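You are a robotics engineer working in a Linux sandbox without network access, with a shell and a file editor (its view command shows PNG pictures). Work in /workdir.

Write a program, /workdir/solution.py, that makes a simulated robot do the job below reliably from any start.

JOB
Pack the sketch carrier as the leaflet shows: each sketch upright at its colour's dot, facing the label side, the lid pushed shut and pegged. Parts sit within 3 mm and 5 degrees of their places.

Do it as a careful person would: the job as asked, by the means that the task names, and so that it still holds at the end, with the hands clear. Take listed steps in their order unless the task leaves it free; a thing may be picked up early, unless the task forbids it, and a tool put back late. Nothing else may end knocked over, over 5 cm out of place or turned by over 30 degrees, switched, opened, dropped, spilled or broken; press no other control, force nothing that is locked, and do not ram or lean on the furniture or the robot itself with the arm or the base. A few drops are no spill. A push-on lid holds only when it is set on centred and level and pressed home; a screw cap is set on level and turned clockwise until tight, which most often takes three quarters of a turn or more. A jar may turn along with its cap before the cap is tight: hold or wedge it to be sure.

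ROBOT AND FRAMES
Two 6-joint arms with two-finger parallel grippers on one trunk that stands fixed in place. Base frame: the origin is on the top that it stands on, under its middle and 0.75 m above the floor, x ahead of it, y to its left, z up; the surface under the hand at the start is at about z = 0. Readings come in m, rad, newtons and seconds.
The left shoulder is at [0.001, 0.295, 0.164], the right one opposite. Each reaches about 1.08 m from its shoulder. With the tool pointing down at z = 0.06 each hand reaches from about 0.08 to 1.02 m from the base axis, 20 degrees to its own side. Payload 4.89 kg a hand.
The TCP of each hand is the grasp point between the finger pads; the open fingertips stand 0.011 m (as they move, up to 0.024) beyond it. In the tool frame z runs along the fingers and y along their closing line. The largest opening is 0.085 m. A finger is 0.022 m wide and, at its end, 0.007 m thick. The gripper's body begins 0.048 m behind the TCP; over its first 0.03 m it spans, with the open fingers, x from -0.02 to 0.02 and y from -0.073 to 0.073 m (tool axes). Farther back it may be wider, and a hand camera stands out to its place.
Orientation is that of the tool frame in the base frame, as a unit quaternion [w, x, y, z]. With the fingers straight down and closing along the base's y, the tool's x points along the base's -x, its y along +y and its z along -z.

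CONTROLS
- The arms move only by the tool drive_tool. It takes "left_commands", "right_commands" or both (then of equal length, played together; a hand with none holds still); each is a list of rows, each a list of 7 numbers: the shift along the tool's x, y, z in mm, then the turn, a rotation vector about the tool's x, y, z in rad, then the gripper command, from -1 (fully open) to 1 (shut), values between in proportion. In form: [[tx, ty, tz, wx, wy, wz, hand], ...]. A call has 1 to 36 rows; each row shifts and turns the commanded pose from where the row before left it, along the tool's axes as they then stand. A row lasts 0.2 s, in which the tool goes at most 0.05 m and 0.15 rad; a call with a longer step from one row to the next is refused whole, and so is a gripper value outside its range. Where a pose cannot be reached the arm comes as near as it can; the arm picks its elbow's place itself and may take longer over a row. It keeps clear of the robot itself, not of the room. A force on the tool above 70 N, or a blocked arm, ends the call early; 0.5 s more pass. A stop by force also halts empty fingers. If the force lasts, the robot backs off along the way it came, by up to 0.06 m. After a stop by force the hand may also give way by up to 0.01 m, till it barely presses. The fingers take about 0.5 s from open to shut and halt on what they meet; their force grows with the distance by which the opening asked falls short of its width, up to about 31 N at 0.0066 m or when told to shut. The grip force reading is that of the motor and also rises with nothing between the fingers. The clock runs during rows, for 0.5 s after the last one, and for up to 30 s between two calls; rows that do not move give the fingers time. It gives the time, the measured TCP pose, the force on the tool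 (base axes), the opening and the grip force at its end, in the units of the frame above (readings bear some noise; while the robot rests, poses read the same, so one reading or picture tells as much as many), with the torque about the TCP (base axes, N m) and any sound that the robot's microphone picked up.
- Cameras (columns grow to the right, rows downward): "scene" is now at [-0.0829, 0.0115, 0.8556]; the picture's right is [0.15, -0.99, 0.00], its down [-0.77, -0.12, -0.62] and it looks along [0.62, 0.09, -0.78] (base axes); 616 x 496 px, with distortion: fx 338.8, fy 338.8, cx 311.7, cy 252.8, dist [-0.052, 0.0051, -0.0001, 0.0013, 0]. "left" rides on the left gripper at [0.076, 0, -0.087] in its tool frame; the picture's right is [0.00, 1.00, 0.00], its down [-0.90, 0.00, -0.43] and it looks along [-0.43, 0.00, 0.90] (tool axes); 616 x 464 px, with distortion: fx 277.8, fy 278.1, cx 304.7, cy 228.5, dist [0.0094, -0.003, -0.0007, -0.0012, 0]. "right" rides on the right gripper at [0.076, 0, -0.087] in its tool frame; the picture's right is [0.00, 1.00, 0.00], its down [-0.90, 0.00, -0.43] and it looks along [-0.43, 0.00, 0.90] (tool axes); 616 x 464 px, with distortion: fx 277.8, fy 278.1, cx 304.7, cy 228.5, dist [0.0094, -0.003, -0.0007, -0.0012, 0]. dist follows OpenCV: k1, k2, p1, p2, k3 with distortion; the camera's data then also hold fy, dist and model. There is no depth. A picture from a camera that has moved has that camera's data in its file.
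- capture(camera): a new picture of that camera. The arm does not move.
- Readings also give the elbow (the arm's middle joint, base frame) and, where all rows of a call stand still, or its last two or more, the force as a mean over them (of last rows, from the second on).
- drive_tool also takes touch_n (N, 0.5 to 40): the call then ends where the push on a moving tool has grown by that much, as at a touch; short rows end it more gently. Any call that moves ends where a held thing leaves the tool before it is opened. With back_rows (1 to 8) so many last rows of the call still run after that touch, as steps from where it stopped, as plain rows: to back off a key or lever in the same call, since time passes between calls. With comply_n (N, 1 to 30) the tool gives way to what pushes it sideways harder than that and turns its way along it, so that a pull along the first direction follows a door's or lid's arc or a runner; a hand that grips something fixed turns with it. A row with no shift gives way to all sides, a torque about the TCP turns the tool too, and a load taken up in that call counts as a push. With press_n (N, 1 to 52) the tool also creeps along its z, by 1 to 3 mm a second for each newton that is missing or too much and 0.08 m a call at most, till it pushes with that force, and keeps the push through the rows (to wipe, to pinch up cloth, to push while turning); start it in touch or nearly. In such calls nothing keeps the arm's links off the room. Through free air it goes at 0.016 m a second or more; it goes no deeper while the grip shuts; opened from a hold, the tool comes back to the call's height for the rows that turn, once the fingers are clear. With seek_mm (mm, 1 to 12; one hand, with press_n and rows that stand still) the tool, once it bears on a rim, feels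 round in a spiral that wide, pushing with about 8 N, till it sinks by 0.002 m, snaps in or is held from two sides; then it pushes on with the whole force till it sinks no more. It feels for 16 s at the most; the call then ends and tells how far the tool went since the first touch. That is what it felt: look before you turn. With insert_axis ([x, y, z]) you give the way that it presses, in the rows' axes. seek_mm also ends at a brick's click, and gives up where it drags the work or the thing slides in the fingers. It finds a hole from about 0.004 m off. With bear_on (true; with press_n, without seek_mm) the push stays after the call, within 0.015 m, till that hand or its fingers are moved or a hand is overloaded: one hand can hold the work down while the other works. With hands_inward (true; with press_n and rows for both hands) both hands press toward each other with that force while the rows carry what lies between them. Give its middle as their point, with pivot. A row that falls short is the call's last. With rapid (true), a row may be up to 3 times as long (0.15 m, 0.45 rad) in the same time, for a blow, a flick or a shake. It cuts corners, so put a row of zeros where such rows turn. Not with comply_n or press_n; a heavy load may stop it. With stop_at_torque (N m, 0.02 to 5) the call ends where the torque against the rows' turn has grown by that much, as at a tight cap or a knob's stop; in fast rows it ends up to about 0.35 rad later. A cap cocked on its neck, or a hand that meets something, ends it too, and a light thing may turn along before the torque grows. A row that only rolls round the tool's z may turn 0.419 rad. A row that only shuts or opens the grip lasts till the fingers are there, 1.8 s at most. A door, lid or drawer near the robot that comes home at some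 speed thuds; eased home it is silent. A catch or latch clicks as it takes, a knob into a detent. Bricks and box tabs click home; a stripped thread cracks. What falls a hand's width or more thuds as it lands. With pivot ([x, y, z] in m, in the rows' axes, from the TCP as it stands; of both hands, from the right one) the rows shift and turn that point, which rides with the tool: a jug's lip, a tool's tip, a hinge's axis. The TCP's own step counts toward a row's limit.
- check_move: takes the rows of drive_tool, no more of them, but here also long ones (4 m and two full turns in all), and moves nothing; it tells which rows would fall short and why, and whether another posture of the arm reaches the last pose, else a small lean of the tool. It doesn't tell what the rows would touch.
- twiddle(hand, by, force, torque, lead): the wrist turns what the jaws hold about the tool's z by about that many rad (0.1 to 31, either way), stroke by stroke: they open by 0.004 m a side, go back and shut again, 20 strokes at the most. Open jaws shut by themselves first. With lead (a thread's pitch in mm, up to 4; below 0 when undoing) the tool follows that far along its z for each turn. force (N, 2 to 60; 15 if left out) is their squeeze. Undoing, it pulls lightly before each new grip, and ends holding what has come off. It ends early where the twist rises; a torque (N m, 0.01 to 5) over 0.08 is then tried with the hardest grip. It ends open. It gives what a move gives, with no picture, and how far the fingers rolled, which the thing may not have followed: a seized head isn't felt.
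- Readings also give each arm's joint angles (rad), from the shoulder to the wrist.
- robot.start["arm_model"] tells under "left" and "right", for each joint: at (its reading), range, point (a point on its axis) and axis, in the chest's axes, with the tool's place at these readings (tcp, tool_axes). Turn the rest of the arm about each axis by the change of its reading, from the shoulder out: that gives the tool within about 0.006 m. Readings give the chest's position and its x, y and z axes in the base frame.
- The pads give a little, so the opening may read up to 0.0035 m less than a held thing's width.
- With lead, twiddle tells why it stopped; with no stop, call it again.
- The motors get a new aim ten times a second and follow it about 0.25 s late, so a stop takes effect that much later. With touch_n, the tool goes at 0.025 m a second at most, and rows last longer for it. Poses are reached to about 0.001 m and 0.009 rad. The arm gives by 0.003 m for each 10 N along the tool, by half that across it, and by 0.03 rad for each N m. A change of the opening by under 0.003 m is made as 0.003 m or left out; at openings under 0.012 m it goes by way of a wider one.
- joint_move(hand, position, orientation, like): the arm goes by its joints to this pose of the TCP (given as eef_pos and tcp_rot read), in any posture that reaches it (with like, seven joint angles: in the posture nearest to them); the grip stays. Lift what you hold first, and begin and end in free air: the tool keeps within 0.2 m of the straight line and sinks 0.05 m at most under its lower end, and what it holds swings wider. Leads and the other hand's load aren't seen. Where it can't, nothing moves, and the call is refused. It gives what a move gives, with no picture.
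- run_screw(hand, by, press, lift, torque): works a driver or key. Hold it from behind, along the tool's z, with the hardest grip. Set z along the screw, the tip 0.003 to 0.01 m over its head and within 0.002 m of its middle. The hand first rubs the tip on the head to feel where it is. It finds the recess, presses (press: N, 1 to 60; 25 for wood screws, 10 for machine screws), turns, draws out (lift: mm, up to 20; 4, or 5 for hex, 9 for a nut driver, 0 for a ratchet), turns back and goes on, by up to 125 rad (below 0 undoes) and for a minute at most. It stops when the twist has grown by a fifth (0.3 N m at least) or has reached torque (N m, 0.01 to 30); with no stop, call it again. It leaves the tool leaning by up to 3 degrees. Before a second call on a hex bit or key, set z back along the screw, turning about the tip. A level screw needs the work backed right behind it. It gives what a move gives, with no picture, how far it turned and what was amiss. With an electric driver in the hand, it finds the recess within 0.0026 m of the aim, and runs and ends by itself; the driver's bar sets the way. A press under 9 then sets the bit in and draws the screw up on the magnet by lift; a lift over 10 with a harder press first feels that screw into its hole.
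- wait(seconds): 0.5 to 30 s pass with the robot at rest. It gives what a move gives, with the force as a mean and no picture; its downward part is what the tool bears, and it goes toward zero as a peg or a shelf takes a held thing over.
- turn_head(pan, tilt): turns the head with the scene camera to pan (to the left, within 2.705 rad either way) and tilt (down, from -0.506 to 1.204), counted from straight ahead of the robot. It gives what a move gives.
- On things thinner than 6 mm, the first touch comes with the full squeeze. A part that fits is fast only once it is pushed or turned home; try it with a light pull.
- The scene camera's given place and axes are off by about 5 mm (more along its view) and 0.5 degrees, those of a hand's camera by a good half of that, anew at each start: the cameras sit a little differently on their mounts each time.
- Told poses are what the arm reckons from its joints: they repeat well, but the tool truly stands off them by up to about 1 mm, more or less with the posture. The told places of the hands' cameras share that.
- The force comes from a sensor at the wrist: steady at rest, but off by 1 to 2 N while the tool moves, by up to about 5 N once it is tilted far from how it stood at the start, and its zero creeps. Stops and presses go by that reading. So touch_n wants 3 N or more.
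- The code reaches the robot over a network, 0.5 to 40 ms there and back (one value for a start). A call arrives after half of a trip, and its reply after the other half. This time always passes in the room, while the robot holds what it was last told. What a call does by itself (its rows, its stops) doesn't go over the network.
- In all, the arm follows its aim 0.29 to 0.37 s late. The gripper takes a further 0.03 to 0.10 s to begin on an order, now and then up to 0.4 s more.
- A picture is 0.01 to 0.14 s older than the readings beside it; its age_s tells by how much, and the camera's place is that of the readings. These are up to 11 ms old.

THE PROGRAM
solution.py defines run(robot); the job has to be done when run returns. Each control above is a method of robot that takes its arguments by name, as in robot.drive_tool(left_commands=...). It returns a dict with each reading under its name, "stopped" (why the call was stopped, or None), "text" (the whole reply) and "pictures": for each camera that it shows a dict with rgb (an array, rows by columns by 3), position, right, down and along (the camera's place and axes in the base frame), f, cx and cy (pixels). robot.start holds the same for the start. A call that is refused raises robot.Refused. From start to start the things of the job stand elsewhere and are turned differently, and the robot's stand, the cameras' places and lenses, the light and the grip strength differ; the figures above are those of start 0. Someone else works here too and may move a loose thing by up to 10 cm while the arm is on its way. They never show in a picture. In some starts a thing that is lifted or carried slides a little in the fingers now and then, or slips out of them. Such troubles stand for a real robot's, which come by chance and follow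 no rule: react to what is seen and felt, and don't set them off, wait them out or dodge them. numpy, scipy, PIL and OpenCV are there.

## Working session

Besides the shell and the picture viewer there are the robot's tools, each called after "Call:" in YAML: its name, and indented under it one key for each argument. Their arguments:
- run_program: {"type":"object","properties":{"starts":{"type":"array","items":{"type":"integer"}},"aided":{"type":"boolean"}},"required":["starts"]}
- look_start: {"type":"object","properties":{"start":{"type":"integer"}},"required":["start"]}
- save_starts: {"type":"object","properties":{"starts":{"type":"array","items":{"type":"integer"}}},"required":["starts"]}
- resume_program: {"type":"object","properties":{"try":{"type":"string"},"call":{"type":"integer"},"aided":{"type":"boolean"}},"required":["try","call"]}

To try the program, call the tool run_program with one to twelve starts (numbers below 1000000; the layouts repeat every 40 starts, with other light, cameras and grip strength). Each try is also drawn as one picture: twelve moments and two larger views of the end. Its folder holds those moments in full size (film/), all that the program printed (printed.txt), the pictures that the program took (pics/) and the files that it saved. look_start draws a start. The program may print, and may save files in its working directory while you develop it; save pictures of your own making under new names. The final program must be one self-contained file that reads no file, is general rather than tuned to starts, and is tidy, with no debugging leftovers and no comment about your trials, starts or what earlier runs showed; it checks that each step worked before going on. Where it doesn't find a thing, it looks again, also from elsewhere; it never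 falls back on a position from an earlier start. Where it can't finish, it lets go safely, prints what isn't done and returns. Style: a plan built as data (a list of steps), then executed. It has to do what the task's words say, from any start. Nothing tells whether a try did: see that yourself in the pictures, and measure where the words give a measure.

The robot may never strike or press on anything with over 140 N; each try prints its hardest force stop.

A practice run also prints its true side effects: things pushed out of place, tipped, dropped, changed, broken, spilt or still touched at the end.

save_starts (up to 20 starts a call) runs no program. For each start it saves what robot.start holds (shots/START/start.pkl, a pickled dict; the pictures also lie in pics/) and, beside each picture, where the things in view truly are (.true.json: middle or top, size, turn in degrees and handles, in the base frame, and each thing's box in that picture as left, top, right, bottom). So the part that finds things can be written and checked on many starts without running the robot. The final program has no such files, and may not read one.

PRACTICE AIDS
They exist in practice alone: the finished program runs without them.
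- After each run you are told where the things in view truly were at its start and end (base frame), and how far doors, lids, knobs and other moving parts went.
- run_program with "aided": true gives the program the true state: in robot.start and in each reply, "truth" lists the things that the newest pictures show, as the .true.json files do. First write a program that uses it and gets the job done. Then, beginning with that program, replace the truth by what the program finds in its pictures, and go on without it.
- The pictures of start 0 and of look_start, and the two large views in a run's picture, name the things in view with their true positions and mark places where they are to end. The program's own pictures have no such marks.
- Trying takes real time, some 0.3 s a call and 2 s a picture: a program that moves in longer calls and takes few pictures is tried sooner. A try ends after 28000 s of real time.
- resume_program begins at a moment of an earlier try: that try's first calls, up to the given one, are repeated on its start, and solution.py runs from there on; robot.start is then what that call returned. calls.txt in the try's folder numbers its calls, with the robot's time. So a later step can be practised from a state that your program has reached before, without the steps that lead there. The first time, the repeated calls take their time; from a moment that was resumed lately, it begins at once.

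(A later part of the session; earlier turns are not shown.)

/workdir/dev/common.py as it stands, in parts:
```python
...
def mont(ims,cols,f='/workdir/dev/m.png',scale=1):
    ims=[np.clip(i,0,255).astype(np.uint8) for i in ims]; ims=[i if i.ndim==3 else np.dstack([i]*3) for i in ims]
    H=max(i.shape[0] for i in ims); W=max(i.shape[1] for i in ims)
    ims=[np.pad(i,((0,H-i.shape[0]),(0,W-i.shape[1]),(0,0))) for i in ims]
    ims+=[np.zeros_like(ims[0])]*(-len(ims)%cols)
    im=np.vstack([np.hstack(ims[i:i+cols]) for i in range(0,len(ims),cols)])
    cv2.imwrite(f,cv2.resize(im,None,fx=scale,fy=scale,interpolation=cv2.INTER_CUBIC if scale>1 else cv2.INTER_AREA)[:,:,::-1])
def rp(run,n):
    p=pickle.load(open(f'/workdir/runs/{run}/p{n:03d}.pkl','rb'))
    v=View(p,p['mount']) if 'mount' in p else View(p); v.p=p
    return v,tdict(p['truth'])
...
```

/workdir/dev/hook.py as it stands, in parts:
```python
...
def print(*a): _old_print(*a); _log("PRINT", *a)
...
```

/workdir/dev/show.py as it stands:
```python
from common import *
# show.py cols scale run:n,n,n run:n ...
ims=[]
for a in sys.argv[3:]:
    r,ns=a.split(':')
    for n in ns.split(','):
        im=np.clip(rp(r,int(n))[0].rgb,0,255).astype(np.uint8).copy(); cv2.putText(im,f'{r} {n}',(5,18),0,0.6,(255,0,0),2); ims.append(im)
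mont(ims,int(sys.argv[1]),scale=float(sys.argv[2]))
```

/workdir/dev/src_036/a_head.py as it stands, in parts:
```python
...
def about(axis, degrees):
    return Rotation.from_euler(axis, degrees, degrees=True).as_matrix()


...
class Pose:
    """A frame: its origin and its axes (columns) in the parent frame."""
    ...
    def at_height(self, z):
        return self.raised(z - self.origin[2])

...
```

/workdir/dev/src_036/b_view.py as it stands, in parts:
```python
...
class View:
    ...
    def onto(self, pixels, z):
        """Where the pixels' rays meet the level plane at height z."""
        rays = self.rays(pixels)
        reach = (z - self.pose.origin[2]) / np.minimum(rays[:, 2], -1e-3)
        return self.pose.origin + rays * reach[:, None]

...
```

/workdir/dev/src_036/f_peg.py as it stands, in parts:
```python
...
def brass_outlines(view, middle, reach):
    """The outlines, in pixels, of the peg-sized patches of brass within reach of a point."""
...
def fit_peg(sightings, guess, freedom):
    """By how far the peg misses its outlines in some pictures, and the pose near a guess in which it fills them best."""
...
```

```bash
cd /workdir; awk '/RESULT peg 2/{f=1} f' runs/039_start38/log.txt | cut -c1-230 | head -120
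```

```text
PRINT RESULT peg 2 True 50
 660.0 r  [474.1  65.  178.5] e[ 0.   0.  -0.1] r[-0.1  0.4 -0.5] F[ 1.   0.7 -0.9] gap30.4  
 661.0 r  [474.1  65.  163.5] e[-0.1 -0.2  0. ] r[ 0.1 -0.1  0.1] F[ 0.6  0.4 -1. ] gap30.4  
 662.7 r  [474.1  65.  138.5] e[0. 0. 0.] r[ 0.1 -0.1  0.1] F[-0.2  0.5 -0.3] gap30.4  
 664.5 r  [474.1  65.  138.5] e[0.  0.2 0.5] r[ 0.1 -0.1  0.1] F[0.3 0.9 1.8] gap15.6  
 666.4 r  [474.1  65.  268.5] e[-0.4 -0.1 -0.5] r[ 0.1 -0.1  0.1] F[ 0.6  0.2 -1.6] gap15.6  
 669.2 r  [617.3 -89.1 120. ] e[-0.7  0.2  0.1] r[ 0.1 -0.1 -0.3] F[ 0.1  0.  -0.8] gap15.6  
 670.6 r  [616.9 -89.  170.1] e[ 0.1 -0.  -0.1] r[ 0.1 -0.1 -0.1] F[ 0.6 -0.3 -0.9] gap30.4  
DROP
 677.6 r  [ 360. -340.  380.] e[ 0.3 -0.4 -0.1] r[-0.1  0.2  0.2] F[ 1.5  0.1 -0.9] gap30.4  
===== peg the lid
 684.9 r peg_lid/peg_is_home/watch_carrier [474.2  59.5 210. ] e[-0.5 -0.8  0.4] r[-0.1 -0.1 -0.1] F[ 0.7  0.4 -0.5] gap30.4  
   PIC 43 right peg_lid/peg_is_home/watch_carrier TRUTH 
      fit_carrier 6 [476.2  -0.2   0. ] y1.6 t0.0,0.0
      peg_shows False
 687.8 r take_peg/locate_peg/peg_spots [606.5 -93.9 299.9] e[ 0.7 -0.4 -0.2] r[-0.2  0.1  0.3] F[ 0.   0.  -1.3] gap30.4  
   PIC 44 right take_peg/locate_peg/peg_spots TRUTH 
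      find_peg ['[ 652.  -105.8   35. ] a[  0.   0. 100.]']
 690.9 r take_peg/locate_peg/sight_peg [ 653.  -141.6  183.7] e[-0.3 -0.   0.1] r[0.2 0.2 0. ] F[ 0.5 -0.3 -0.7] gap30.4  
   PIC 45 right take_peg/locate_peg/sight_peg TRUTH 
      find_peg ['[ 653.3 -108.9   35. ] a[  0.   0. 100.]']
 695.9 r take_peg/locate_peg/sight_peg [ 617.6 -110.   183.7] e[-0.1  0.5  0.3] r[ 0.1  0.1 -0.1] F[ 0.8 -0.7 -0.3] gap30.4  
   PIC 46 right take_peg/locate_peg/sight_peg TRUTH 
      find_peg ['[ 648.5 -103.9   35. ] a[  0.   0. 100.]']
      sight_peg [ 653.4 -103.7   23.3] a[  0.   0. 100.]
 705.0 r peg_lid/take_peg/locate_peg [ 653.4 -103.7  140.8] e[-0.2 -0.2 -0.4] r[ 0.2 -0.1  0. ] F[ 0.7 -0.1  0. ] gap26.4  
   PIC 47 right peg_lid/take_peg/locate_peg TRUTH 
      peg_shows True
      locate_peg right merit 35.4 open 26 axis [   0.    0. -100.] held [ 0.   0.  17.5] back [ -0.  -0. 100.]
 706.2 r take_peg/take/reach_for [ 653.4 -103.7   65.8] e[ 0.4 -0.   0.8] r[ 0.2 -0.1  0. ] F[ 1.5 -0.4 -0.5] gap26.4  
 708.2 r take_peg/take/reach_for [ 653.4 -103.7   40.8] e[ 0.  -0.2  0.2] r[-0.2 -0.2  0. ] F[ 1.4  0.3 -0.1] gap26.4  
 709.9 r peg_lid/take_peg/take [ 653.4 -103.7   40.8] e[ 0.  -0.2  0.1] r[-0.2 -0.2  0. ] F[ 1.2  0.2 -0.3] gap15.6  
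 712.3 r peg_lid/take_peg/lift [ 653.4 -103.7  240. ] e[-0.1 -0.  -0.6] r[-0.2 -0.1  0. ] F[ 0.5 -0.5 -1.2] gap15.6  
 715.1 r peg_lid/insert_peg/watch_carrier [474.1  74.7 215. ] e[-0.1  0.2  0. ] r[-0.2 -0.2  0. ] F[ 0.8 -0.7 -0.4] gap15.6  
   PIC 48 right peg_lid/insert_peg/watch_carrier TRUTH 
      fit_carrier 6 [475.9  -0.6   0. ] y1.5 t0.0,0.0
 716.2 r peg_lid/insert_peg [474.1  64.9 188.5] e[ 0.2  0.5 -0.2] r[-0.2 -0.1  0.1] F[ 0.3 -0.3 -0.9] gap15.6  
 717.6 r peg_lid/insert_peg [474.1  64.9 168.5] e[-0.2 -0.2 -0.1] r[ 0.3 -0.2  0.1] F[ 0.8  0.6 -0.7] gap15.6  
 721.5 r peg_lid/insert_peg [474.1  64.9 135.5] e[-0.2 -0.2  8.2] r[ 0.2 -0.1  0.1] F[ 0.2 -0.1  0. ] gap15.6 TOUCH 
 723.3 r peg_lid/insert_peg/release [473.9  64.7 143.7] e[0. 0. 0.] r[ 0.1 -0.1 -0. ] F[ 0.2  0.  -0.8] gap30.4  
 724.9 r peg_lid/insert_peg/release [473.9  64.6 173.7] e[-0.1 -0.1  0. ] r[0. 0. 0.] F[ 0.7  0.  -1.1] gap30.4  
 726.2 r peg_lid/peg_is_home/watch_carrier [474.2  59.4 210. ] e[-0.   0.3  0.1] r[-0.2 -0.2  0.1] F[ 0.6  0.5 -0.6] gap30.4  
   PIC 49 right peg_lid/peg_is_home/watch_carrier TRUTH 
      fit_carrier 6 [476.4  -0.2   0. ] y1.6 t0.0,0.0
      peg_shows False
PRINT peg the lid: it isn't in its hole
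 733.2 r clear_hands/clear/park [ 360. -340.  380.] e[0.6 1.8 2.2] r[-0.2 -0.  -0.2] F[ 0.8  0.4 -0.5] gap30.4  
 740.5 r peg_lid/peg_is_home/watch_carrier [474.8  59.8 210. ] e[-0.5 -0.6 -1.1] r[-0.2  0.1 -0.1] F[ 0.8 -0.9 -0.4] gap30.4  
   PIC 50 right peg_lid/peg_is_home/watch_carrier TRUTH 
      fit_carrier 6 [476.1  -0.6   0. ] y1.6 t0.0,0.0
      peg_shows False
 743.6 r take_peg/locate_peg/peg_spots [606.4 -94.3 299.9] e[-0.   0.3 -0.6] r[-0.2  0.   0.2] F[ 0.7  0.6 -0.4] gap30.4  
   PIC 51 right take_peg/locate_peg/peg_spots TRUTH 
      find_peg []
 750.9 r take_peg/locate_peg/peg_spots [605.8 -36.9 299.9] e[-0.   0.8  0.2] r[-0.2  0.3  0.3] F[0.9 0.1 0.1] gap30.4  
   PIC 52 right take_peg/locate_peg/peg_spots TRUTH 
      find_peg ['[472.7  65.3 121.5] a[   0.   -0. -100.]']
 758.1 r take_peg/locate_peg/sight_peg [473.8  29.6 270.2] e[ 0.1  0.2 -0.6] r[-0.5 -0.2 -0.1] F[ 0.2  0.2 -0.2] gap30.4  
   PIC 53 right take_peg/locate_peg/sight_peg TRUTH 
      find_peg ['[472.   59.9 137.5] a[  0.   0. 100.]']
 762.6 r take_peg/locate_peg/sight_peg [436.3  58.8 286.2] e[ 0.1  0.7 -0.4] r[-0.2  0.1  0.1] F[ 0.3 -0.2 -0.5] gap30.4  
   PIC 54 right take_peg/locate_peg/sight_peg TRUTH 
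      find_peg ['[467.   65.4 137.5] a[  0.   0. 100.]']
      sight_peg [472.1  65.5 125.8] a[  0.   0. 100.]
 771.5 r peg_lid/take_peg/locate_peg [472.1  65.5 243.3] e[-0.3 -0.5 -0.3] r[-0.2 -0.1 -0.3] F[ 0.7 -0.5 -0.7] gap25.6  
   PIC 55 right peg_lid/take_peg/locate_peg TRUTH 
      peg_shows True
      locate_peg right merit 36.1 open 26 axis [   0.    0. -100.] held [ 0.   0.  17.5] back [ -0.  -0. 100.]
 772.7 r take_peg/take/reach_for [472.1  65.5 168.3] e[0.6 0.4 0.7] r[ 0.2 -0.2  0.2] F[ 0.9 -0.7 -0.4] gap25.6  
 774.7 r take_peg/take/reach_for [472.1  65.5 143.3] e[ 0.5 -0.  -0.2] r[ 0.  -0.2  0.1] F[ 0.5  0.2 -0.5] gap25.6  
 776.4 r peg_lid/take_peg/take [472.1  65.5 143.3] e[ 0.5 -0.  -0.3] r[ 0.  -0.2  0.1] F[ 0.6  0.  -0.3] gap15.6  
 778.4 r peg_lid/take_peg/lift [472.1  65.5 273.3] e[-0.1  0.1  0.3] r[ 0.  -0.2  0.1] F[ 0.6 -0.1 -0.9] gap15.6  
 780.0 r peg_lid/insert_peg/watch_carrier [474.1  74.4 215. ] e[0.1 0.3 0. ] r[ 0.  -0.2  0.1] F[ 0.8  0.7 -0.6] gap15.6  
   PIC 56 right peg_lid/insert_peg/watch_carrier TRUTH 
      fit_carrier 6 [476.2  -0.4   0. ] y1.6 t0.0,0.0
 781.2 r peg_lid/insert_peg [474.4  65.  188.5] e[-0.  -0.2  0.1] r[ 0.  -0.2  0.1] F[ 1.3  0.1 -0.6] gap15.6  
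 782.6 r peg_lid/insert_peg [474.4  65.  168.5] e[0.1 0.1 0.2] r[ 0.  -0.2  0.1] F[ 0.4  0.3 -1. ] gap15.6  
 786.7 r peg_lid/insert_peg [474.4  65.  135.5] e[0.7 0.3 7.4] r[ 0.  -0.2  0.1] F[0.6 0.6 0.1] gap15.6 TOUCH 
 788.4 r peg_lid/insert_peg/release [475.1  65.3 142.9] e[0. 0. 0.] r[0. 0. 0.] F[ 0.5  0.4 -0.8] gap30.4  
 789.8 r peg_lid/insert_peg/release [475.   65.3 172.9] e[-1.1 -0.4 -0.6] r[0. 0. 0.] F[ 0.6  0.1 -1.1] gap30.4  
 791.2 r peg_lid/peg_is_home/watch_carrier [474.6  59.5 210. ] e[-0.3 -0.2 -0.2] r[-0.1  0.4  0.1] F[ 0.3 -0.7 -1.4] gap30.4  
   PIC 57 right peg_lid/peg_is_home/watch_carrier TRUTH 
      fit_carrier 6 [476.   -0.5   0. ] y1.6 t0.0,0.0
      peg_shows False
PRINT peg the lid: it isn't in its hole
 798.2 r clear_hands/clear/park [ 360. -340.  380.] e[-0.9  0.3 -0.1] r[ 0.1  0.2 -0. ] F[ 0.7  0.6 -0.5] gap30.4  
 805.4 r peg_lid/peg_is_home/watch_carrier [474.3  59.5 210. ] e[ 0.1 -0.1 -0.2] r[ 0.1  0.1 -0.3] F[ 0.8 -0.1 -0.3] gap30.4  
   PIC 58 right peg_lid/peg_is_home/watch_carrier TRUTH 
      fit_carrier 6 [475.9  -0.5   0. ] y1.6 t0.0,0.0
      peg_shows False
 808.4 r take_peg/locate_peg/peg_spots [606.2 -94.2 299.9] e[ 0.5 -0.3 -0.1] r[ 0.1  0.1 -0.2] F[ 0.7 -0.1 -0.9] gap30.4  
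   PIC 59 right take_peg/locate_peg/peg_spots TRUTH 
      find_peg []
 815.8 r take_peg/locate_peg/peg_spots [605.7 -36.8 299.9] e[-0.3  0.5  0.2] r[-0.1  0.2  0.2] F[ 0.7 -0.5 -1.4] gap30.4  
   PIC 60 right take_peg/locate_peg/peg_spots TRUTH 
      find_peg ['[473.9  65.1 121.5] a[   0.   -0. -100.]']
 823.2 r take_peg/locate_peg/sight_peg [474.9  29.3 270.2] e[0.3 0.5 0.1] r[ 0.   0.  -0.1] F[ 1.1  0.1 -0.1] gap30.4  
   PIC 61 right take_peg/locate_peg/sight_peg TRUTH 
      find_peg ['[473.2  59.5 137.5] a[  0.   0. 100.]']
 827.7 r take_peg/locate_peg/sight_peg [437.4  58.4 286.2] e[ 0.1  0.1 -0.1] r[-0.1 -0.1 -0.2] F[ 0.   0.  -0.6] gap30.4  
   PIC 62 right take_peg/locate_peg/sight_peg TRUTH 
      find_peg ['[467.8  64.8 137.5] a[  0.   0. 100.]']
      sight_peg [473.   65.1 125.6] a[  0.   0. 100.]
 837.1 r peg_lid/take_peg/locate_peg [473.   65.1 243.1] e[ 0.4 -0.1 -0.2] r[-0.   0.2 -0.1] F[ 1.  -0.2 -0.1] gap26.4  
   PIC 63 right peg_lid/take_peg/locate_peg TRUTH 
      peg_shows True
      locate_peg right merit 35.9 open 26 axis [   0.    0. -100.] held [ 0.   0.  17.5] back [ -0.  -0. 100.]
 838.3 r take_peg/take/reach_for [473.   65.1 168.1] e[-0.1  0.1  0.9] r[-0.   0.2 -0.1] F[-0.1  0.6 -0.3] gap26.4  
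 840.3 r take_peg/take/reach_for [473.   65.1 143.1] e[0.7 0.2 0.2] r[-0.   0.2 -0.1] F[ 0.4 -0.1  0.2] gap26.4  
 842.0 r peg_lid/take_peg/take [473.   65.1 143.1] e[-0.2 -0.1  0.1] r[-0.   0.2 -0.1] F[ 1.3  0.2 -0.3] gap15.6  
 844.0 r peg_lid/take_peg/lift [473.   65.1 273.1] e[ 0.2 -0.1 -0. ] r[-0.   0.2 -0.1] F[-0.2 -1.  -2. ] gap15.6  
 845.5 r peg_lid/insert_peg/watch_carrier [473.9  74.5 215. ] e[-0.2  0.3  0.1] r[-0.   0.2 -0.1] F[-0.1 -0.2 -1.1] gap15.6  
   PIC 64 right peg_lid/insert_peg/watch_carrier TRUTH 
      fit_carrier 6 [476.1  -0.3   0. ] y1.5 t0.0,0.0
 846.7 r peg_lid/insert_peg [474.4  65.1 188.5] e[-0.1  0.3  0.4] r[-0.   0.2 -0.1] F[ 0.8 -0.2 -0.7] gap15.6  
 848.1 r peg_lid/insert_peg [474.4  65.1 168.5] e[ 0.2 -0.3  0. ] r[-0.   0.2 -0.1] F[ 0.5  0.1 -1.1] gap15.6  
 852.0 r peg_lid/insert_peg [474.4  65.1 135.5] e[ 0.2 -0.1  7.7] r[-0.   0.2 -0.1] F[0.8 0.  1. ] gap15.6 TOUCH 
 853.8 r peg_lid/insert_peg/release [474.6  65.  143.2] e[0. 0. 0.] r[0. 0. 0.] F[ 0.6 -0.1  0.1] gap30.4  
 855.1 r peg_lid/insert_peg/release [474.7  65.  173.2] e[-0.2 -0.3 -0.7] r[0. 0. 0.] F[ 0.6  0.3 -0.3] gap30.4  
 856.5 r peg_lid/peg_is_home/watch_carrier [474.5  59.6 210. ] e[ 0.1 -0.   0.8] r[ 0.1 -0.4  0.4] F[ 0.7  0.2 -0.7] gap30.4  
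```

```bash
cd /workdir; cat src/f_peg.py; cd dev; python3 show.py 3 1 039_start38:45,46,47,49,53,54
```

```text
# ---------------------------------------------------------------- finding the peg
# The peg's frame has its origin in the middle of the head, and z away from the pin.

PEG_RADIUS, PEG_LENGTH, PEG_STANDING_HEIGHT = 0.008, 0.032, 0.024
PEG_HOME = Pose([0, HOLE_Y, 0.121])
PEG_SURFACE = np.array([[radius * np.cos(angle), radius * np.sin(angle), z]
                        for radius, z in [(0.0061, 0.008), (0.008, 0.0053), (0.008, -0.006), (0.0022, -0.023)]
                        for angle in np.linspace(0, 2 * np.pi, 32, endpoint=False)])
COMPASS = np.array([[np.cos(angle), np.sin(angle)] for angle in np.linspace(0, 2 * np.pi, 24, endpoint=False)]).T


def above_ground(values):
    """How far each cell of a patch lies above the level of those round it."""
    ground = cv2.medianBlur(np.clip(values * 100 + 50, 0, 255).astype(np.uint8), 81)
    return values - (ground / 100 - 0.5)


def brass_outlines(view, middle, reach):
    """The outlines, in pixels, of the peg-sized patches of brass within reach of a point."""
    step = 0.0005
    image, points = view.patch(Pose(middle), reach + 0.02, reach + 0.02, step)
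    red, green, blue = cv2.split(logged(cv2.GaussianBlur(image, (0, 0), 1)))
    brassy = above_ground(2 * green - blue - red) * (red > green - 0.05)
    near_brass = cv2.dilate((brassy > 0.3).astype(np.uint8), ring(0, 15).astype(bool).astype(np.uint8), iterations=2) > 0
    glare = (above_ground(green - 4) > 0.12) & (green > np.log(222))
    for outline, _ in blobs(((brassy > 0.17) | glare) & near_brass, 300, 7):
        size = np.array(cv2.minAreaRect(outline)[1]) * step
        if 0.011 < size.min() < 0.03 and size.max() < 0.055:
            yield view.project(points[tuple(outline.astype(int).T[::-1])])


def fit_peg(sightings, guess, freedom):
    """By how far the peg misses its outlines in some pictures, and the pose near a guess in which it fills them best."""
    def misses(values):
        surface = guess.nudged(values[:6] * freedom).point(PEG_SURFACE)
        gaps = [((view.project(surface) @ COMPASS).max(0) - (outline @ COMPASS).max(0))
                * 1000 * np.linalg.norm(guess.origin - view.pose.origin) / view.focal[0] for view, outline in sightings]
        return np.r_[np.concatenate(gaps) + values[6], 0.1 * values[:6], 2 * values[6]]

    fit = least_squares(misses, np.zeros(7), loss="soft_l1", f_scale=0.5, max_nfev=25)
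    return np.sqrt(np.mean(fit.fun ** 2)) / 1000, guess.nudged(fit.x[:6] * freedom)


def fit_any_peg(sightings, floor):
    """As fit_peg, for a peg that stands on its pin, stands on its head or lies, at about the height floor.

    Two pictures also tell its height and its slope; the less likely attitudes count as worse fits.
    """
    view, outline = sightings[-1]
    middle = view.onto((outline.min(0) + outline.max(0)) / 2, floor + 0.015)[0]
    rise, lying = 0.01 * (len(sightings) > 1), [about("z", yaw) @ about("y", 90) for yaw in range(0, 360, 90)]
    guesses = [(0.0, np.eye(3), PEG_STANDING_HEIGHT, [0.01, 0.01, rise, 0, 0, 0]), (0.0004, about("x", 180), PEG_RADIUS, [0.01, 0.01, rise, 0, 0, 0])]
    guesses += [(0.0002 + 0.03 * free, axes, PEG_RADIUS, [free, 0.01, 0.01, 0.5, 20 * free, 0]) for axes in lying for free in {0, rise}]
    fits = []
    for doubt, axes, height, freedom in guesses:
        miss, pose = fit_peg(sightings, Pose(middle, axes).at_height(floor + height), np.array(freedom))
        fits.append((miss + doubt, pose))
    return min(fits, key=lambda fit: fit[0])


def find_peg(view, near, reach, floor_at):
    """The rough poses and the outlines of what could be the peg, the likeliest first.

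    floor_at tells the height of what shows at a pixel of a picture.
    """
    fits = [(*fit_any_peg([(view, outline)], floor_at(view, outline.mean(0))), outline) for outline in brass_outlines(view, near, reach)]
    return [(pose, outline) for miss, pose, outline in sorted(fits, key=lambda fit: fit[0]) if miss < 0.0018]


def peg_shows(view, peg, within):
    """Whether a picture shows the peg in this pose, give or take a shift."""
    freedom = 0.01 * np.r_[np.abs(peg.axes[2]) < 0.8, 0, 0, 0]
    fits = [fit_peg([(view, outline)], peg, freedom) for outline in brass_outlines(view, peg.origin, 0.02)]
    return any(miss < 0.0012 and np.linalg.norm(pose.origin - peg.origin) < within for miss, pose in fits)
```

View /workdir/dev/m.png

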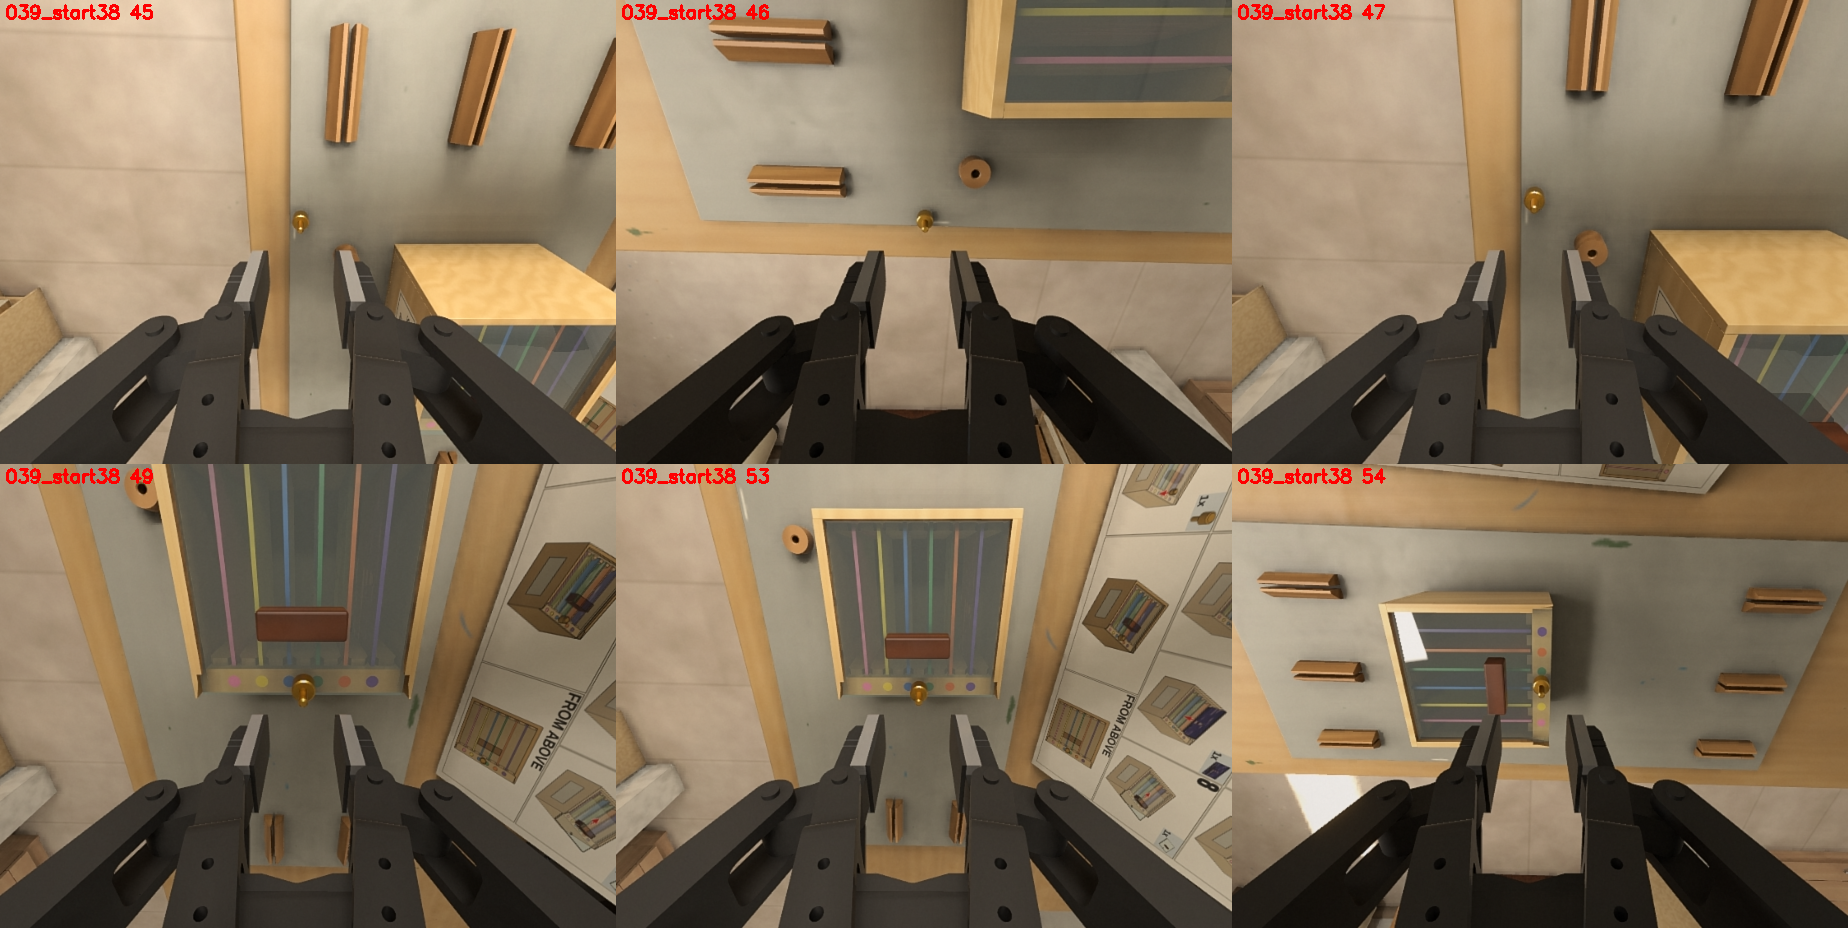

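```bash
cd /workdir/dev; cat common.py | head -50; cat lab.py | head -40; cat ../src/b_view.py
```

```text
import sys,pickle,time,glob,json,os
exec(''.join(open(f).read() for f in sorted(glob.glob('/workdir/src/[a-g]_*.py'))))
np.set_printoptions(suppress=True,precision=2,linewidth=220)
MOUNTS=pickle.load(open('/workdir/dev/mounts.pkl','rb'))
RUNS=['011_start1','011_start2','011_start3','011_start6','011_start8','011_start10','011_start12','011_start21']
def tdict(l): return {t['name'].replace(' sea sketch','').replace('sketch carrier ','').replace('sketch ','').replace('sliding ','').replace('locking ',''):t for t in l or []}
def truth(s):
    T={}
    for f in glob.glob(f'/workdir/shots/{s}/pics/*.true.json'):
        d=json.load(open(f)); d=d if isinstance(d,list) else d.get('things',d.get('truth'))
        T.update(tdict(d))
    return T
def shot(s,cam): return View(pickle.load(open(f'/workdir/shots/{s}/start.pkl','rb'))['pictures'][cam])
def pic(r,n,h=None):
    p=pickle.load(open(f'/workdir/runs/{r}/{n}.pkl','rb'))
    v=View(p,MOUNTS[r,h]) if h else View(p); v.p=p
    return v,tdict(p['truth'])
def mont(ims,cols,f='/workdir/dev/m.png',scale=1):
    ims=[np.clip(i,0,255).astype(np.uint8) for i in ims]; ims=[i if i.ndim==3 else np.dstack([i]*3) for i in ims]
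    H=max(i.shape[0] for i in ims); W=max(i.shape[1] for i in ims)
    ims=[np.pad(i,((0,H-i.shape[0]),(0,W-i.shape[1]),(0,0))) for i in ims]
    ims+=[np.zeros_like(ims[0])]*(-len(ims)%cols)
    im=np.vstack([np.hstack(ims[i:i+cols]) for i in range(0,len(ims),cols)])
    cv2.imwrite(f,cv2.resize(im,None,fx=scale,fy=scale,interpolation=cv2.INTER_CUBIC if scale>1 else cv2.INTER_AREA)[:,:,::-1])
def rp(run,n):
    p=pickle.load(open(f'/workdir/runs/{run}/p{n:03d}.pkl','rb'))
    v=View(p,p['mount']) if 'mount' in p else View(p); v.p=p
    return v,tdict(p['truth'])
def logpics(run,pat):
    import re
    return [int(l.split()[1]) for l in open(f'/workdir/runs/{run}/log.txt') if l.startswith('   PIC') and re.search(pat,l.split('TRUTH')[0])]
from common import *
exec(''.join(open(f).read() for f in sorted(glob.glob('/workdir/src/[h-n]_*.py'))))
from types import SimpleNamespace as NS
class FakeRobot:
    def __init__(s,start): s.start=start
    def check_move(s,**k): return {'text':''}
def fake_job(s,name):
    st=pickle.load(open(f'/workdir/shots/{s}/start.pkl','rb')); T=truth(s)
    job=Job(FakeRobot(st)); b=np.array(T['work board']['centre'])
    c=T['carrier']['centre']; job.carrier=flat_pose(c[0]+0.003,c[1],0)
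    for n,(x,y) in dict(blue=(-99,-270),pink=(11,-270),orange=(121,-270),yellow=(-99,305),green=(11,305),purple=(121,305)).items():
        job.stands[n]=Pose([b[0]+x/1000,b[1]+y/1000,0.056])
    job.packed=set(list(COLOURS)[:list(COLOURS).index(name)])
    l=T['lid']; job.lid=flat_pose(l['centre'][0],l['centre'][1],l['yaw']-90,0.035)*Pose([0,0.02,0])
    for h in (job.left,job.right):
        path=h.route([h.rest]); j=h.read('joint angles')[h.arm.used]
        for p in path: j=h.arm.solve(p,j)
        full=h.read('joint angles'); full[h.arm.used]=j; h.reply=dict(h.reply); h.reply[f'{h.side}_joint angles']=full; h.aim=h.rest
    job.use=lambda h:h
    return job
LAND=[(int(r.split('start')[1]),n,turned_up(Pose(c,a))) for r,n,c,a in pickle.load(open('land.pkl','rb'))]
def synth(s,n,c,yaw,tilt):
    LAND.append((s,n,turned_up(Pose(np.array(c)/1000,about('z',yaw-90)@about('y',tilt)))))
for a in [(2,'yellow',(500,166,15),90,86),(2,'purple',(457,152,15),90,94),(6,'pink',(498,-164,22),93,103),(6,'yellow',(548,170,12.5),88,90),(6,'green',(503,284,23),91,78),
          (13,'orange',(632,-113,26),94,109),(23,'pink',(566,-267,23),90,76),(23,'green',(528,93,12.5),73,90),(23,'orange',(654,-294,23),90,104),(27,'yellow',(551,196,15),89,86),
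          (1,'purple',(581,234,16),97,86),(3,'green',(479,161,12.5),91,90),(3,'yellow',(508,318,21),90,79),(23,'green',(548,138,12.5),90,90),(2,'green',(451,246,12.5),93,90),(6,'yellow',(559,150,14),90,87),
          (2,'yellow',(493,191,15),91,87),(12,'purple',(625,355,23),91,104),(23,'yellow',(519,236,28),88,70),(23,'blue',(575,-242,23),85,75),(2,'pink',(574,-159,22),89,76)]: synth(*a)
def options(job,sk,ob):
    ps=[p for p in best_first(pinches(job,sk,ob)) if can_pinch(job.hand_for(p.pose.backed(0.2).origin),p)]
    return ps
if __name__=='__main__':
  for s,n,sk in LAND:
    job=fake_job(s,n); ob=obstacle_points(job,n,sk.origin); t0=time.time()
    ps=options(job,sk,ob); ts=[] if ps else best_first(tiltings(job,sk,ob))
    print(s,n,np.round((sk.origin-job.carrier.origin)*1000),'n',np.round(sk.axes[:,0]*100),'pinch',len(ps),ps and f'{ps[0].merit*1000:.1f} open {ps[0].opening*1000:.0f}','tilt',len(ts),ts and f'{ts[0].merit*1000:.1f} open {ts[0].pinches[0].opening*1000:.0f}',f'{time.time()-t0:.1f}s')
# ---------------------------------------------------------------- pictures

class View:
    """A picture with its camera; mount corrects the camera's told pose and the arm's told height."""

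    def __init__(self, picture, mount=np.zeros(7)):
        self.rgb = np.asarray(picture["rgb"], np.float32)
        self.softened = cv2.GaussianBlur(self.rgb, (0, 0), 0.7)
        axes = np.array([picture["right"], picture["down"], picture["along"]], float).T
        self.told = Pose(picture["position"], Rotation.from_matrix(axes).as_matrix())
        self.remount(mount)
        self.focal = np.array([picture["f"], picture.get("fy", picture["f"])])
        self.centre = np.array([picture["cx"], picture["cy"]])
        self.dist = np.array(picture.get("dist", np.zeros(5)), float)

    def remount(self, mount):
        self.pose = self.told.nudged(mount[:6]).raised(mount[6])

    def project(self, points):
        local = self.pose.inverse().point(points)
        depth = np.maximum(local[..., 2], 1e-3)
        x, y = np.clip(local[..., 0] / depth, -3, 3), np.clip(local[..., 1] / depth, -3, 3)
        k1, k2, p1, p2, k3 = self.dist
        r = x * x + y * y
        gain = 1 + r * (k1 + r * (k2 + r * k3))
        bent = np.stack([x * gain + 2 * p1 * x * y + p2 * (r + 2 * x * x),
                         y * gain + 2 * p2 * x * y + p1 * (r + 2 * y * y)], -1)
        return bent * self.focal + self.centre

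    def rays(self, pixels):
        bent = (np.asarray(pixels, float).reshape(-1, 1, 2) - self.centre) / self.focal
        straight = cv2.undistortPoints(bent, np.eye(3), self.dist).reshape(-1, 2)
        return unit(np.c_[straight, np.ones(len(straight))]) @ self.pose.axes.T

    def onto(self, pixels, z):
        """Where the pixels' rays meet the level plane at height z."""
        rays = self.rays(pixels)
        reach = (z - self.pose.origin[2]) / np.minimum(rays[:, 2], -1e-3)
        return self.pose.origin + rays * reach[:, None]

    def inside(self, pixels, margin=2):
        size = np.array(self.rgb.shape[1::-1])
        return np.all((pixels >= margin) & (pixels <= size - 1 - margin), -1)

    def sample(self, pixels, image=None):
        """Values at a two-dimensional array of pixel places."""
        return cv2.remap(self.rgb if image is None else image, pixels.astype(np.float32), None, cv2.INTER_LINEAR)

    def patch(self, frame, half_x, half_y, step, image=None):
        """The picture laid onto a frame's x-y plane, and the point that each cell shows."""
        xs, ys = np.arange(-half_x, half_x + step / 2, step), np.arange(-half_y, half_y + step / 2, step)
        grid = np.meshgrid(xs, ys)
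        points = frame.point(np.stack([*grid, np.zeros_like(grid[0])], -1))
        return self.sample(self.project(points), image), points

    def painted(self, paint):
        """Which pixels have one of a paint's colours."""
        hue, saturation, value = cv2.split(cv2.cvtColor(self.softened, cv2.COLOR_RGB2HSV))
        return np.any([(hue >= low) & (hue <= high) & (saturation >= least) for low, high, least in paint], 0) & (value > 35)


def logged(rgb):
    return np.log(np.asarray(rgb, np.float32) + 8)


def ring(inner, outer):
    span = np.arange(-int(outer), int(outer) + 1)
    distance = np.hypot(*np.meshgrid(span, span))
    kernel = ((distance >= inner) & (distance <= outer)).astype(np.float32)
    return kernel / kernel.sum()


def peaks(score, least, count, spacing=5):
    """Rows and columns of the highest local maxima."""
    top = (score >= cv2.dilate(score, np.ones((spacing, spacing)))) & (score > least)
    places = np.argwhere(top)
    return places[np.argsort(-score[top])[:count]]


def blobs(mask, least, bridge=3):
    """The convex outline and the pixel count of each patch of a mask, the largest first."""
    joined = cv2.morphologyEx(mask.astype(np.uint8), cv2.MORPH_CLOSE, np.ones((bridge, bridge)))
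    joined = cv2.morphologyEx(joined, cv2.MORPH_OPEN, np.ones((2, 2)), anchor=(0, 0))
    contours, _ = cv2.findContours(joined, cv2.RETR_EXTERNAL, cv2.CHAIN_APPROX_SIMPLE)
    found = [(cv2.convexHull(contour)[:, 0].astype(np.float32), cv2.contourArea(contour)) for contour in contours]
    return sorted((blob for blob in found if blob[1] >= least), key=lambda blob: -blob[1])


def largest_quad(outline):
    corners = cv2.approxPolyDP(outline, 0.006 * cv2.arcLength(outline, True), True)[:, 0]
    quads = [np.array(quad) for quad in itertools.combinations(corners, 4)]
    return max(quads, key=cv2.contourArea) if quads else None


def rectangle_poses(view, quad, half_x, half_y):
    """The poses in which a rectangle would look like the quad."""
    model = np.array([[-half_x, -half_y, 0], [half_x, -half_y, 0], [half_x, half_y, 0], [-half_x, half_y, 0]])
    rays = view.rays(quad) @ view.pose.axes
    poses = []
    for first in (0, 1):
        seen = np.roll(rays[:, :2] / rays[:, 2:], first, 0)
        _, turns, shifts, _ = cv2.solvePnPGeneric(model, seen, np.eye(3), None, flags=cv2.SOLVEPNP_IPPE)
        for turn, shift in zip(turns, shifts):
            if np.isfinite(turn).all() and np.isfinite(shift).all():
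                pose = view.pose * Pose(shift.ravel(), turned(turn.ravel()))
                poses.append((np.abs(view.project(pose.point(model)) - np.roll(quad, first, 0)).max(), pose))
    return sorted(poses, key=lambda entry: entry[0])


def box_edges(half, eye, spacing, centre=(0, 0, 0)):
    """Points on those edges of a box that show from eye, and the edges' directions; all in its frame."""
    half, eye = np.array(half), eye - centre
    points, directions = [], []
    for along in range(3):
        across = [axis for axis in range(3) if axis != along]
        count = int(2 * half[along] / spacing)
        for signs in itertools.product((-1, 1), repeat=2):
            if count >= 2 and np.any(eye[across] * signs > half[across]):
                edge = np.zeros((count, 3))
                edge[:, across] = half[across] * signs
                edge[:, along] = ((np.arange(count) + 0.5) * 2 / count - 1) * half[along]
                points.append(edge + centre)
                directions.append(np.tile(np.eye(3)[along], (count, 1)))
    return np.concatenate(points), np.concatenate(directions)


def edge_strengths(view, pose, edges, offsets):
    """How sharply the picture changes across each edge point, at offsets (pixels) to either side."""
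    points, directions = edges
    at = view.project(pose.point(points))
    along = unit(view.project(pose.point(points + 0.001 * directions)) - at + 1e-9)
    across = along[:, ::-1] * [1, -1]
    places = at[:, None] + across[:, None] * offsets[:, None]
    change = sum(view.sample(places + (slide * along + 0.7 * across)[:, None])
                 - view.sample(places + (slide * along - 0.7 * across)[:, None]) for slide in (-1.2, 0, 1.2))
    return at, across, np.linalg.norm(change, axis=2) / 3 * view.inside(at, 4)[:, None]


def fit_edges(view, pose, edges_from, freedom, reaches=(4, 2.5, 1.5), faint=12.0):
    """Moves a pose till its model's edges lie on the picture's; also tells what share of them shows.

    freedom is how far the pose may be off along and about its own axes.
    """
    freedom = np.array(freedom, float)
    for reach in reaches:
        edges = edges_from(pose.inverse().point(view.pose.origin))
        offsets = np.arange(-reach - 0.5, reach + 0.6, 0.5)
        at, across, strength = edge_strengths(view, pose, edges, offsets)
        left, middle, right = strength[:, :-2], strength[:, 1:-1], strength[:, 2:]
        ridge = np.minimum(middle / faint, 1 + middle / faint / 20) * (middle >= left) * (middle >= right)
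        best = (np.arange(len(at)), np.argmax(ridge * np.exp(-0.5 * (offsets[1:-1] / reach) ** 2), 1))
        bend = np.minimum(left[best] - 2 * middle[best] + right[best], -1e-6)
        found = offsets[1:-1][best[1]] + np.clip(0.25 * (left[best] - right[best]) / bend, -0.5, 0.5)
        weight = np.minimum(ridge[best], 1) ** 2

        def misses(change):
            moved = view.project(pose.nudged(change * freedom).point(edges[0])) - at
            return np.r_[weight * (np.sum(moved * across, 1) - found), 0.3 * change]

        pose = pose.nudged(least_squares(misses, np.zeros(6), loss="cauchy", f_scale=0.2 * reach, max_nfev=12).x * freedom)
    strength = edge_strengths(view, pose, edges, np.array([-1.5, 0, 1.5]))[2]
    sharp = strength[:, 1] - np.minimum(strength[:, 0], strength[:, 2])
    return pose, np.mean(np.clip(2 * sharp / faint, 0, 1) * (strength[:, 1] >= 0.8 * strength.max(1)))
```

```bash
cd /workdir/dev; cat > peg2.py <<'E'
from common import *
import re
def hyp(sightings,floor):
    view, outline = sightings[-1]
    middle = view.onto((outline.min(0) + outline.max(0)) / 2, floor + 0.015)[0]
    out=[]
    for nm,axes,h in [('pin-down',np.eye(3),0.024),('head-down',about('x',180),0.008)]:
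        m,p=fit_peg(sightings,Pose(middle,axes).at_height(floor+h),np.array([.01,.01,.01,0,0,0]))
        out.append(f"{nm} {m*1000:.2f} z{p.origin[2]*1000:.1f}")
    return out
ims=[]
for run,a,b,near,fl in [('039_start38',45,46,[.653,-.104,.02],0.011),('039_start38',53,54,[.472,.065,.125],0.1135)]:
    S=[]
    for n in (a,b):
        v,_=rp(run,n); o=list(brass_outlines(v,np.array(near),0.03))[0]; S.append((v,o))
        c=o.mean(0).astype(int); im=cv2.resize(v.rgb[c[1]-25:c[1]+25,c[0]-25:c[0]+25],None,fx=8,fy=8,interpolation=cv2.INTER_CUBIC)
        cv2.polylines(im,[((o-c+25+0.5)*8).astype(np.int32)],True,(255,0,0),1); ims.append(im)
    print(hyp(S,fl))
mont(ims,4)
# all standing sightings
import collections
for run in sorted(glob.glob('/workdir/runs/03[5-9]*')):
    L=[l for l in open(run+'/log.txt')] if os.path.exists(run+'/log.txt') else []
    print(os.path.basename(run),[re.sub(' +',' ',l.strip()[10:]) for l in L if l.strip().startswith('sight_peg') and '100.]' in l.split('a[')[-1][-8:]][:4]) if any('sight_peg' in l for l in L) else None
E
python3 peg2.py
```

```text
['pin-down 0.62 z23.4', 'head-down 0.33 z20.7']
['pin-down 1.17 z125.9', 'head-down 1.00 z122.7']
036_start39 ['[653.3 -45.6 36.9] a[ 0. 0. 100.]']
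036_start41 ['[662. -47.5 35.9] a[ 0. 0. 100.]']
036_start44 ['[ 621. -153.9 36.2] a[ 0. 0. 100.]']
036_start47 ['[ 632.3 -131. 35.7] a[ 0. 0. 100.]']
036_start49 ['[ 680.3 -148.8 35.7] a[ 0. 0. 100.]']
036_start61 ['[ 540.1 -182.8 36. ] a[ 0. 0. 100.]']
036_start62 ['[ 725.1 -141.5 25.8] a[ 0. 0. 100.]']
036_start63 ['[ 731.2 -138.4 35.9] a[ 0. 0. 100.]']
036_start64 ['[660.4 -71.7 35.3] a[ 0. 0. 100.]']
036_start70 ['[621.3 -65.1 35.5] a[ 0. 0. 100.]']
036_start78 ['[567. -74.1 36.8] a[ 0. 0. 100.]']
039_start38 ['[567.6 -73.8 36.2] a[ 0. 0. 100.]', '[ 623.1 -103.4 35.5] a[ 0. 0. 100.]', '[ 653.4 -103.7 23.3] a[ 0. 0. 100.]', '[472.1 65.5 125.8] a[ 0. 0. 100.]']
```

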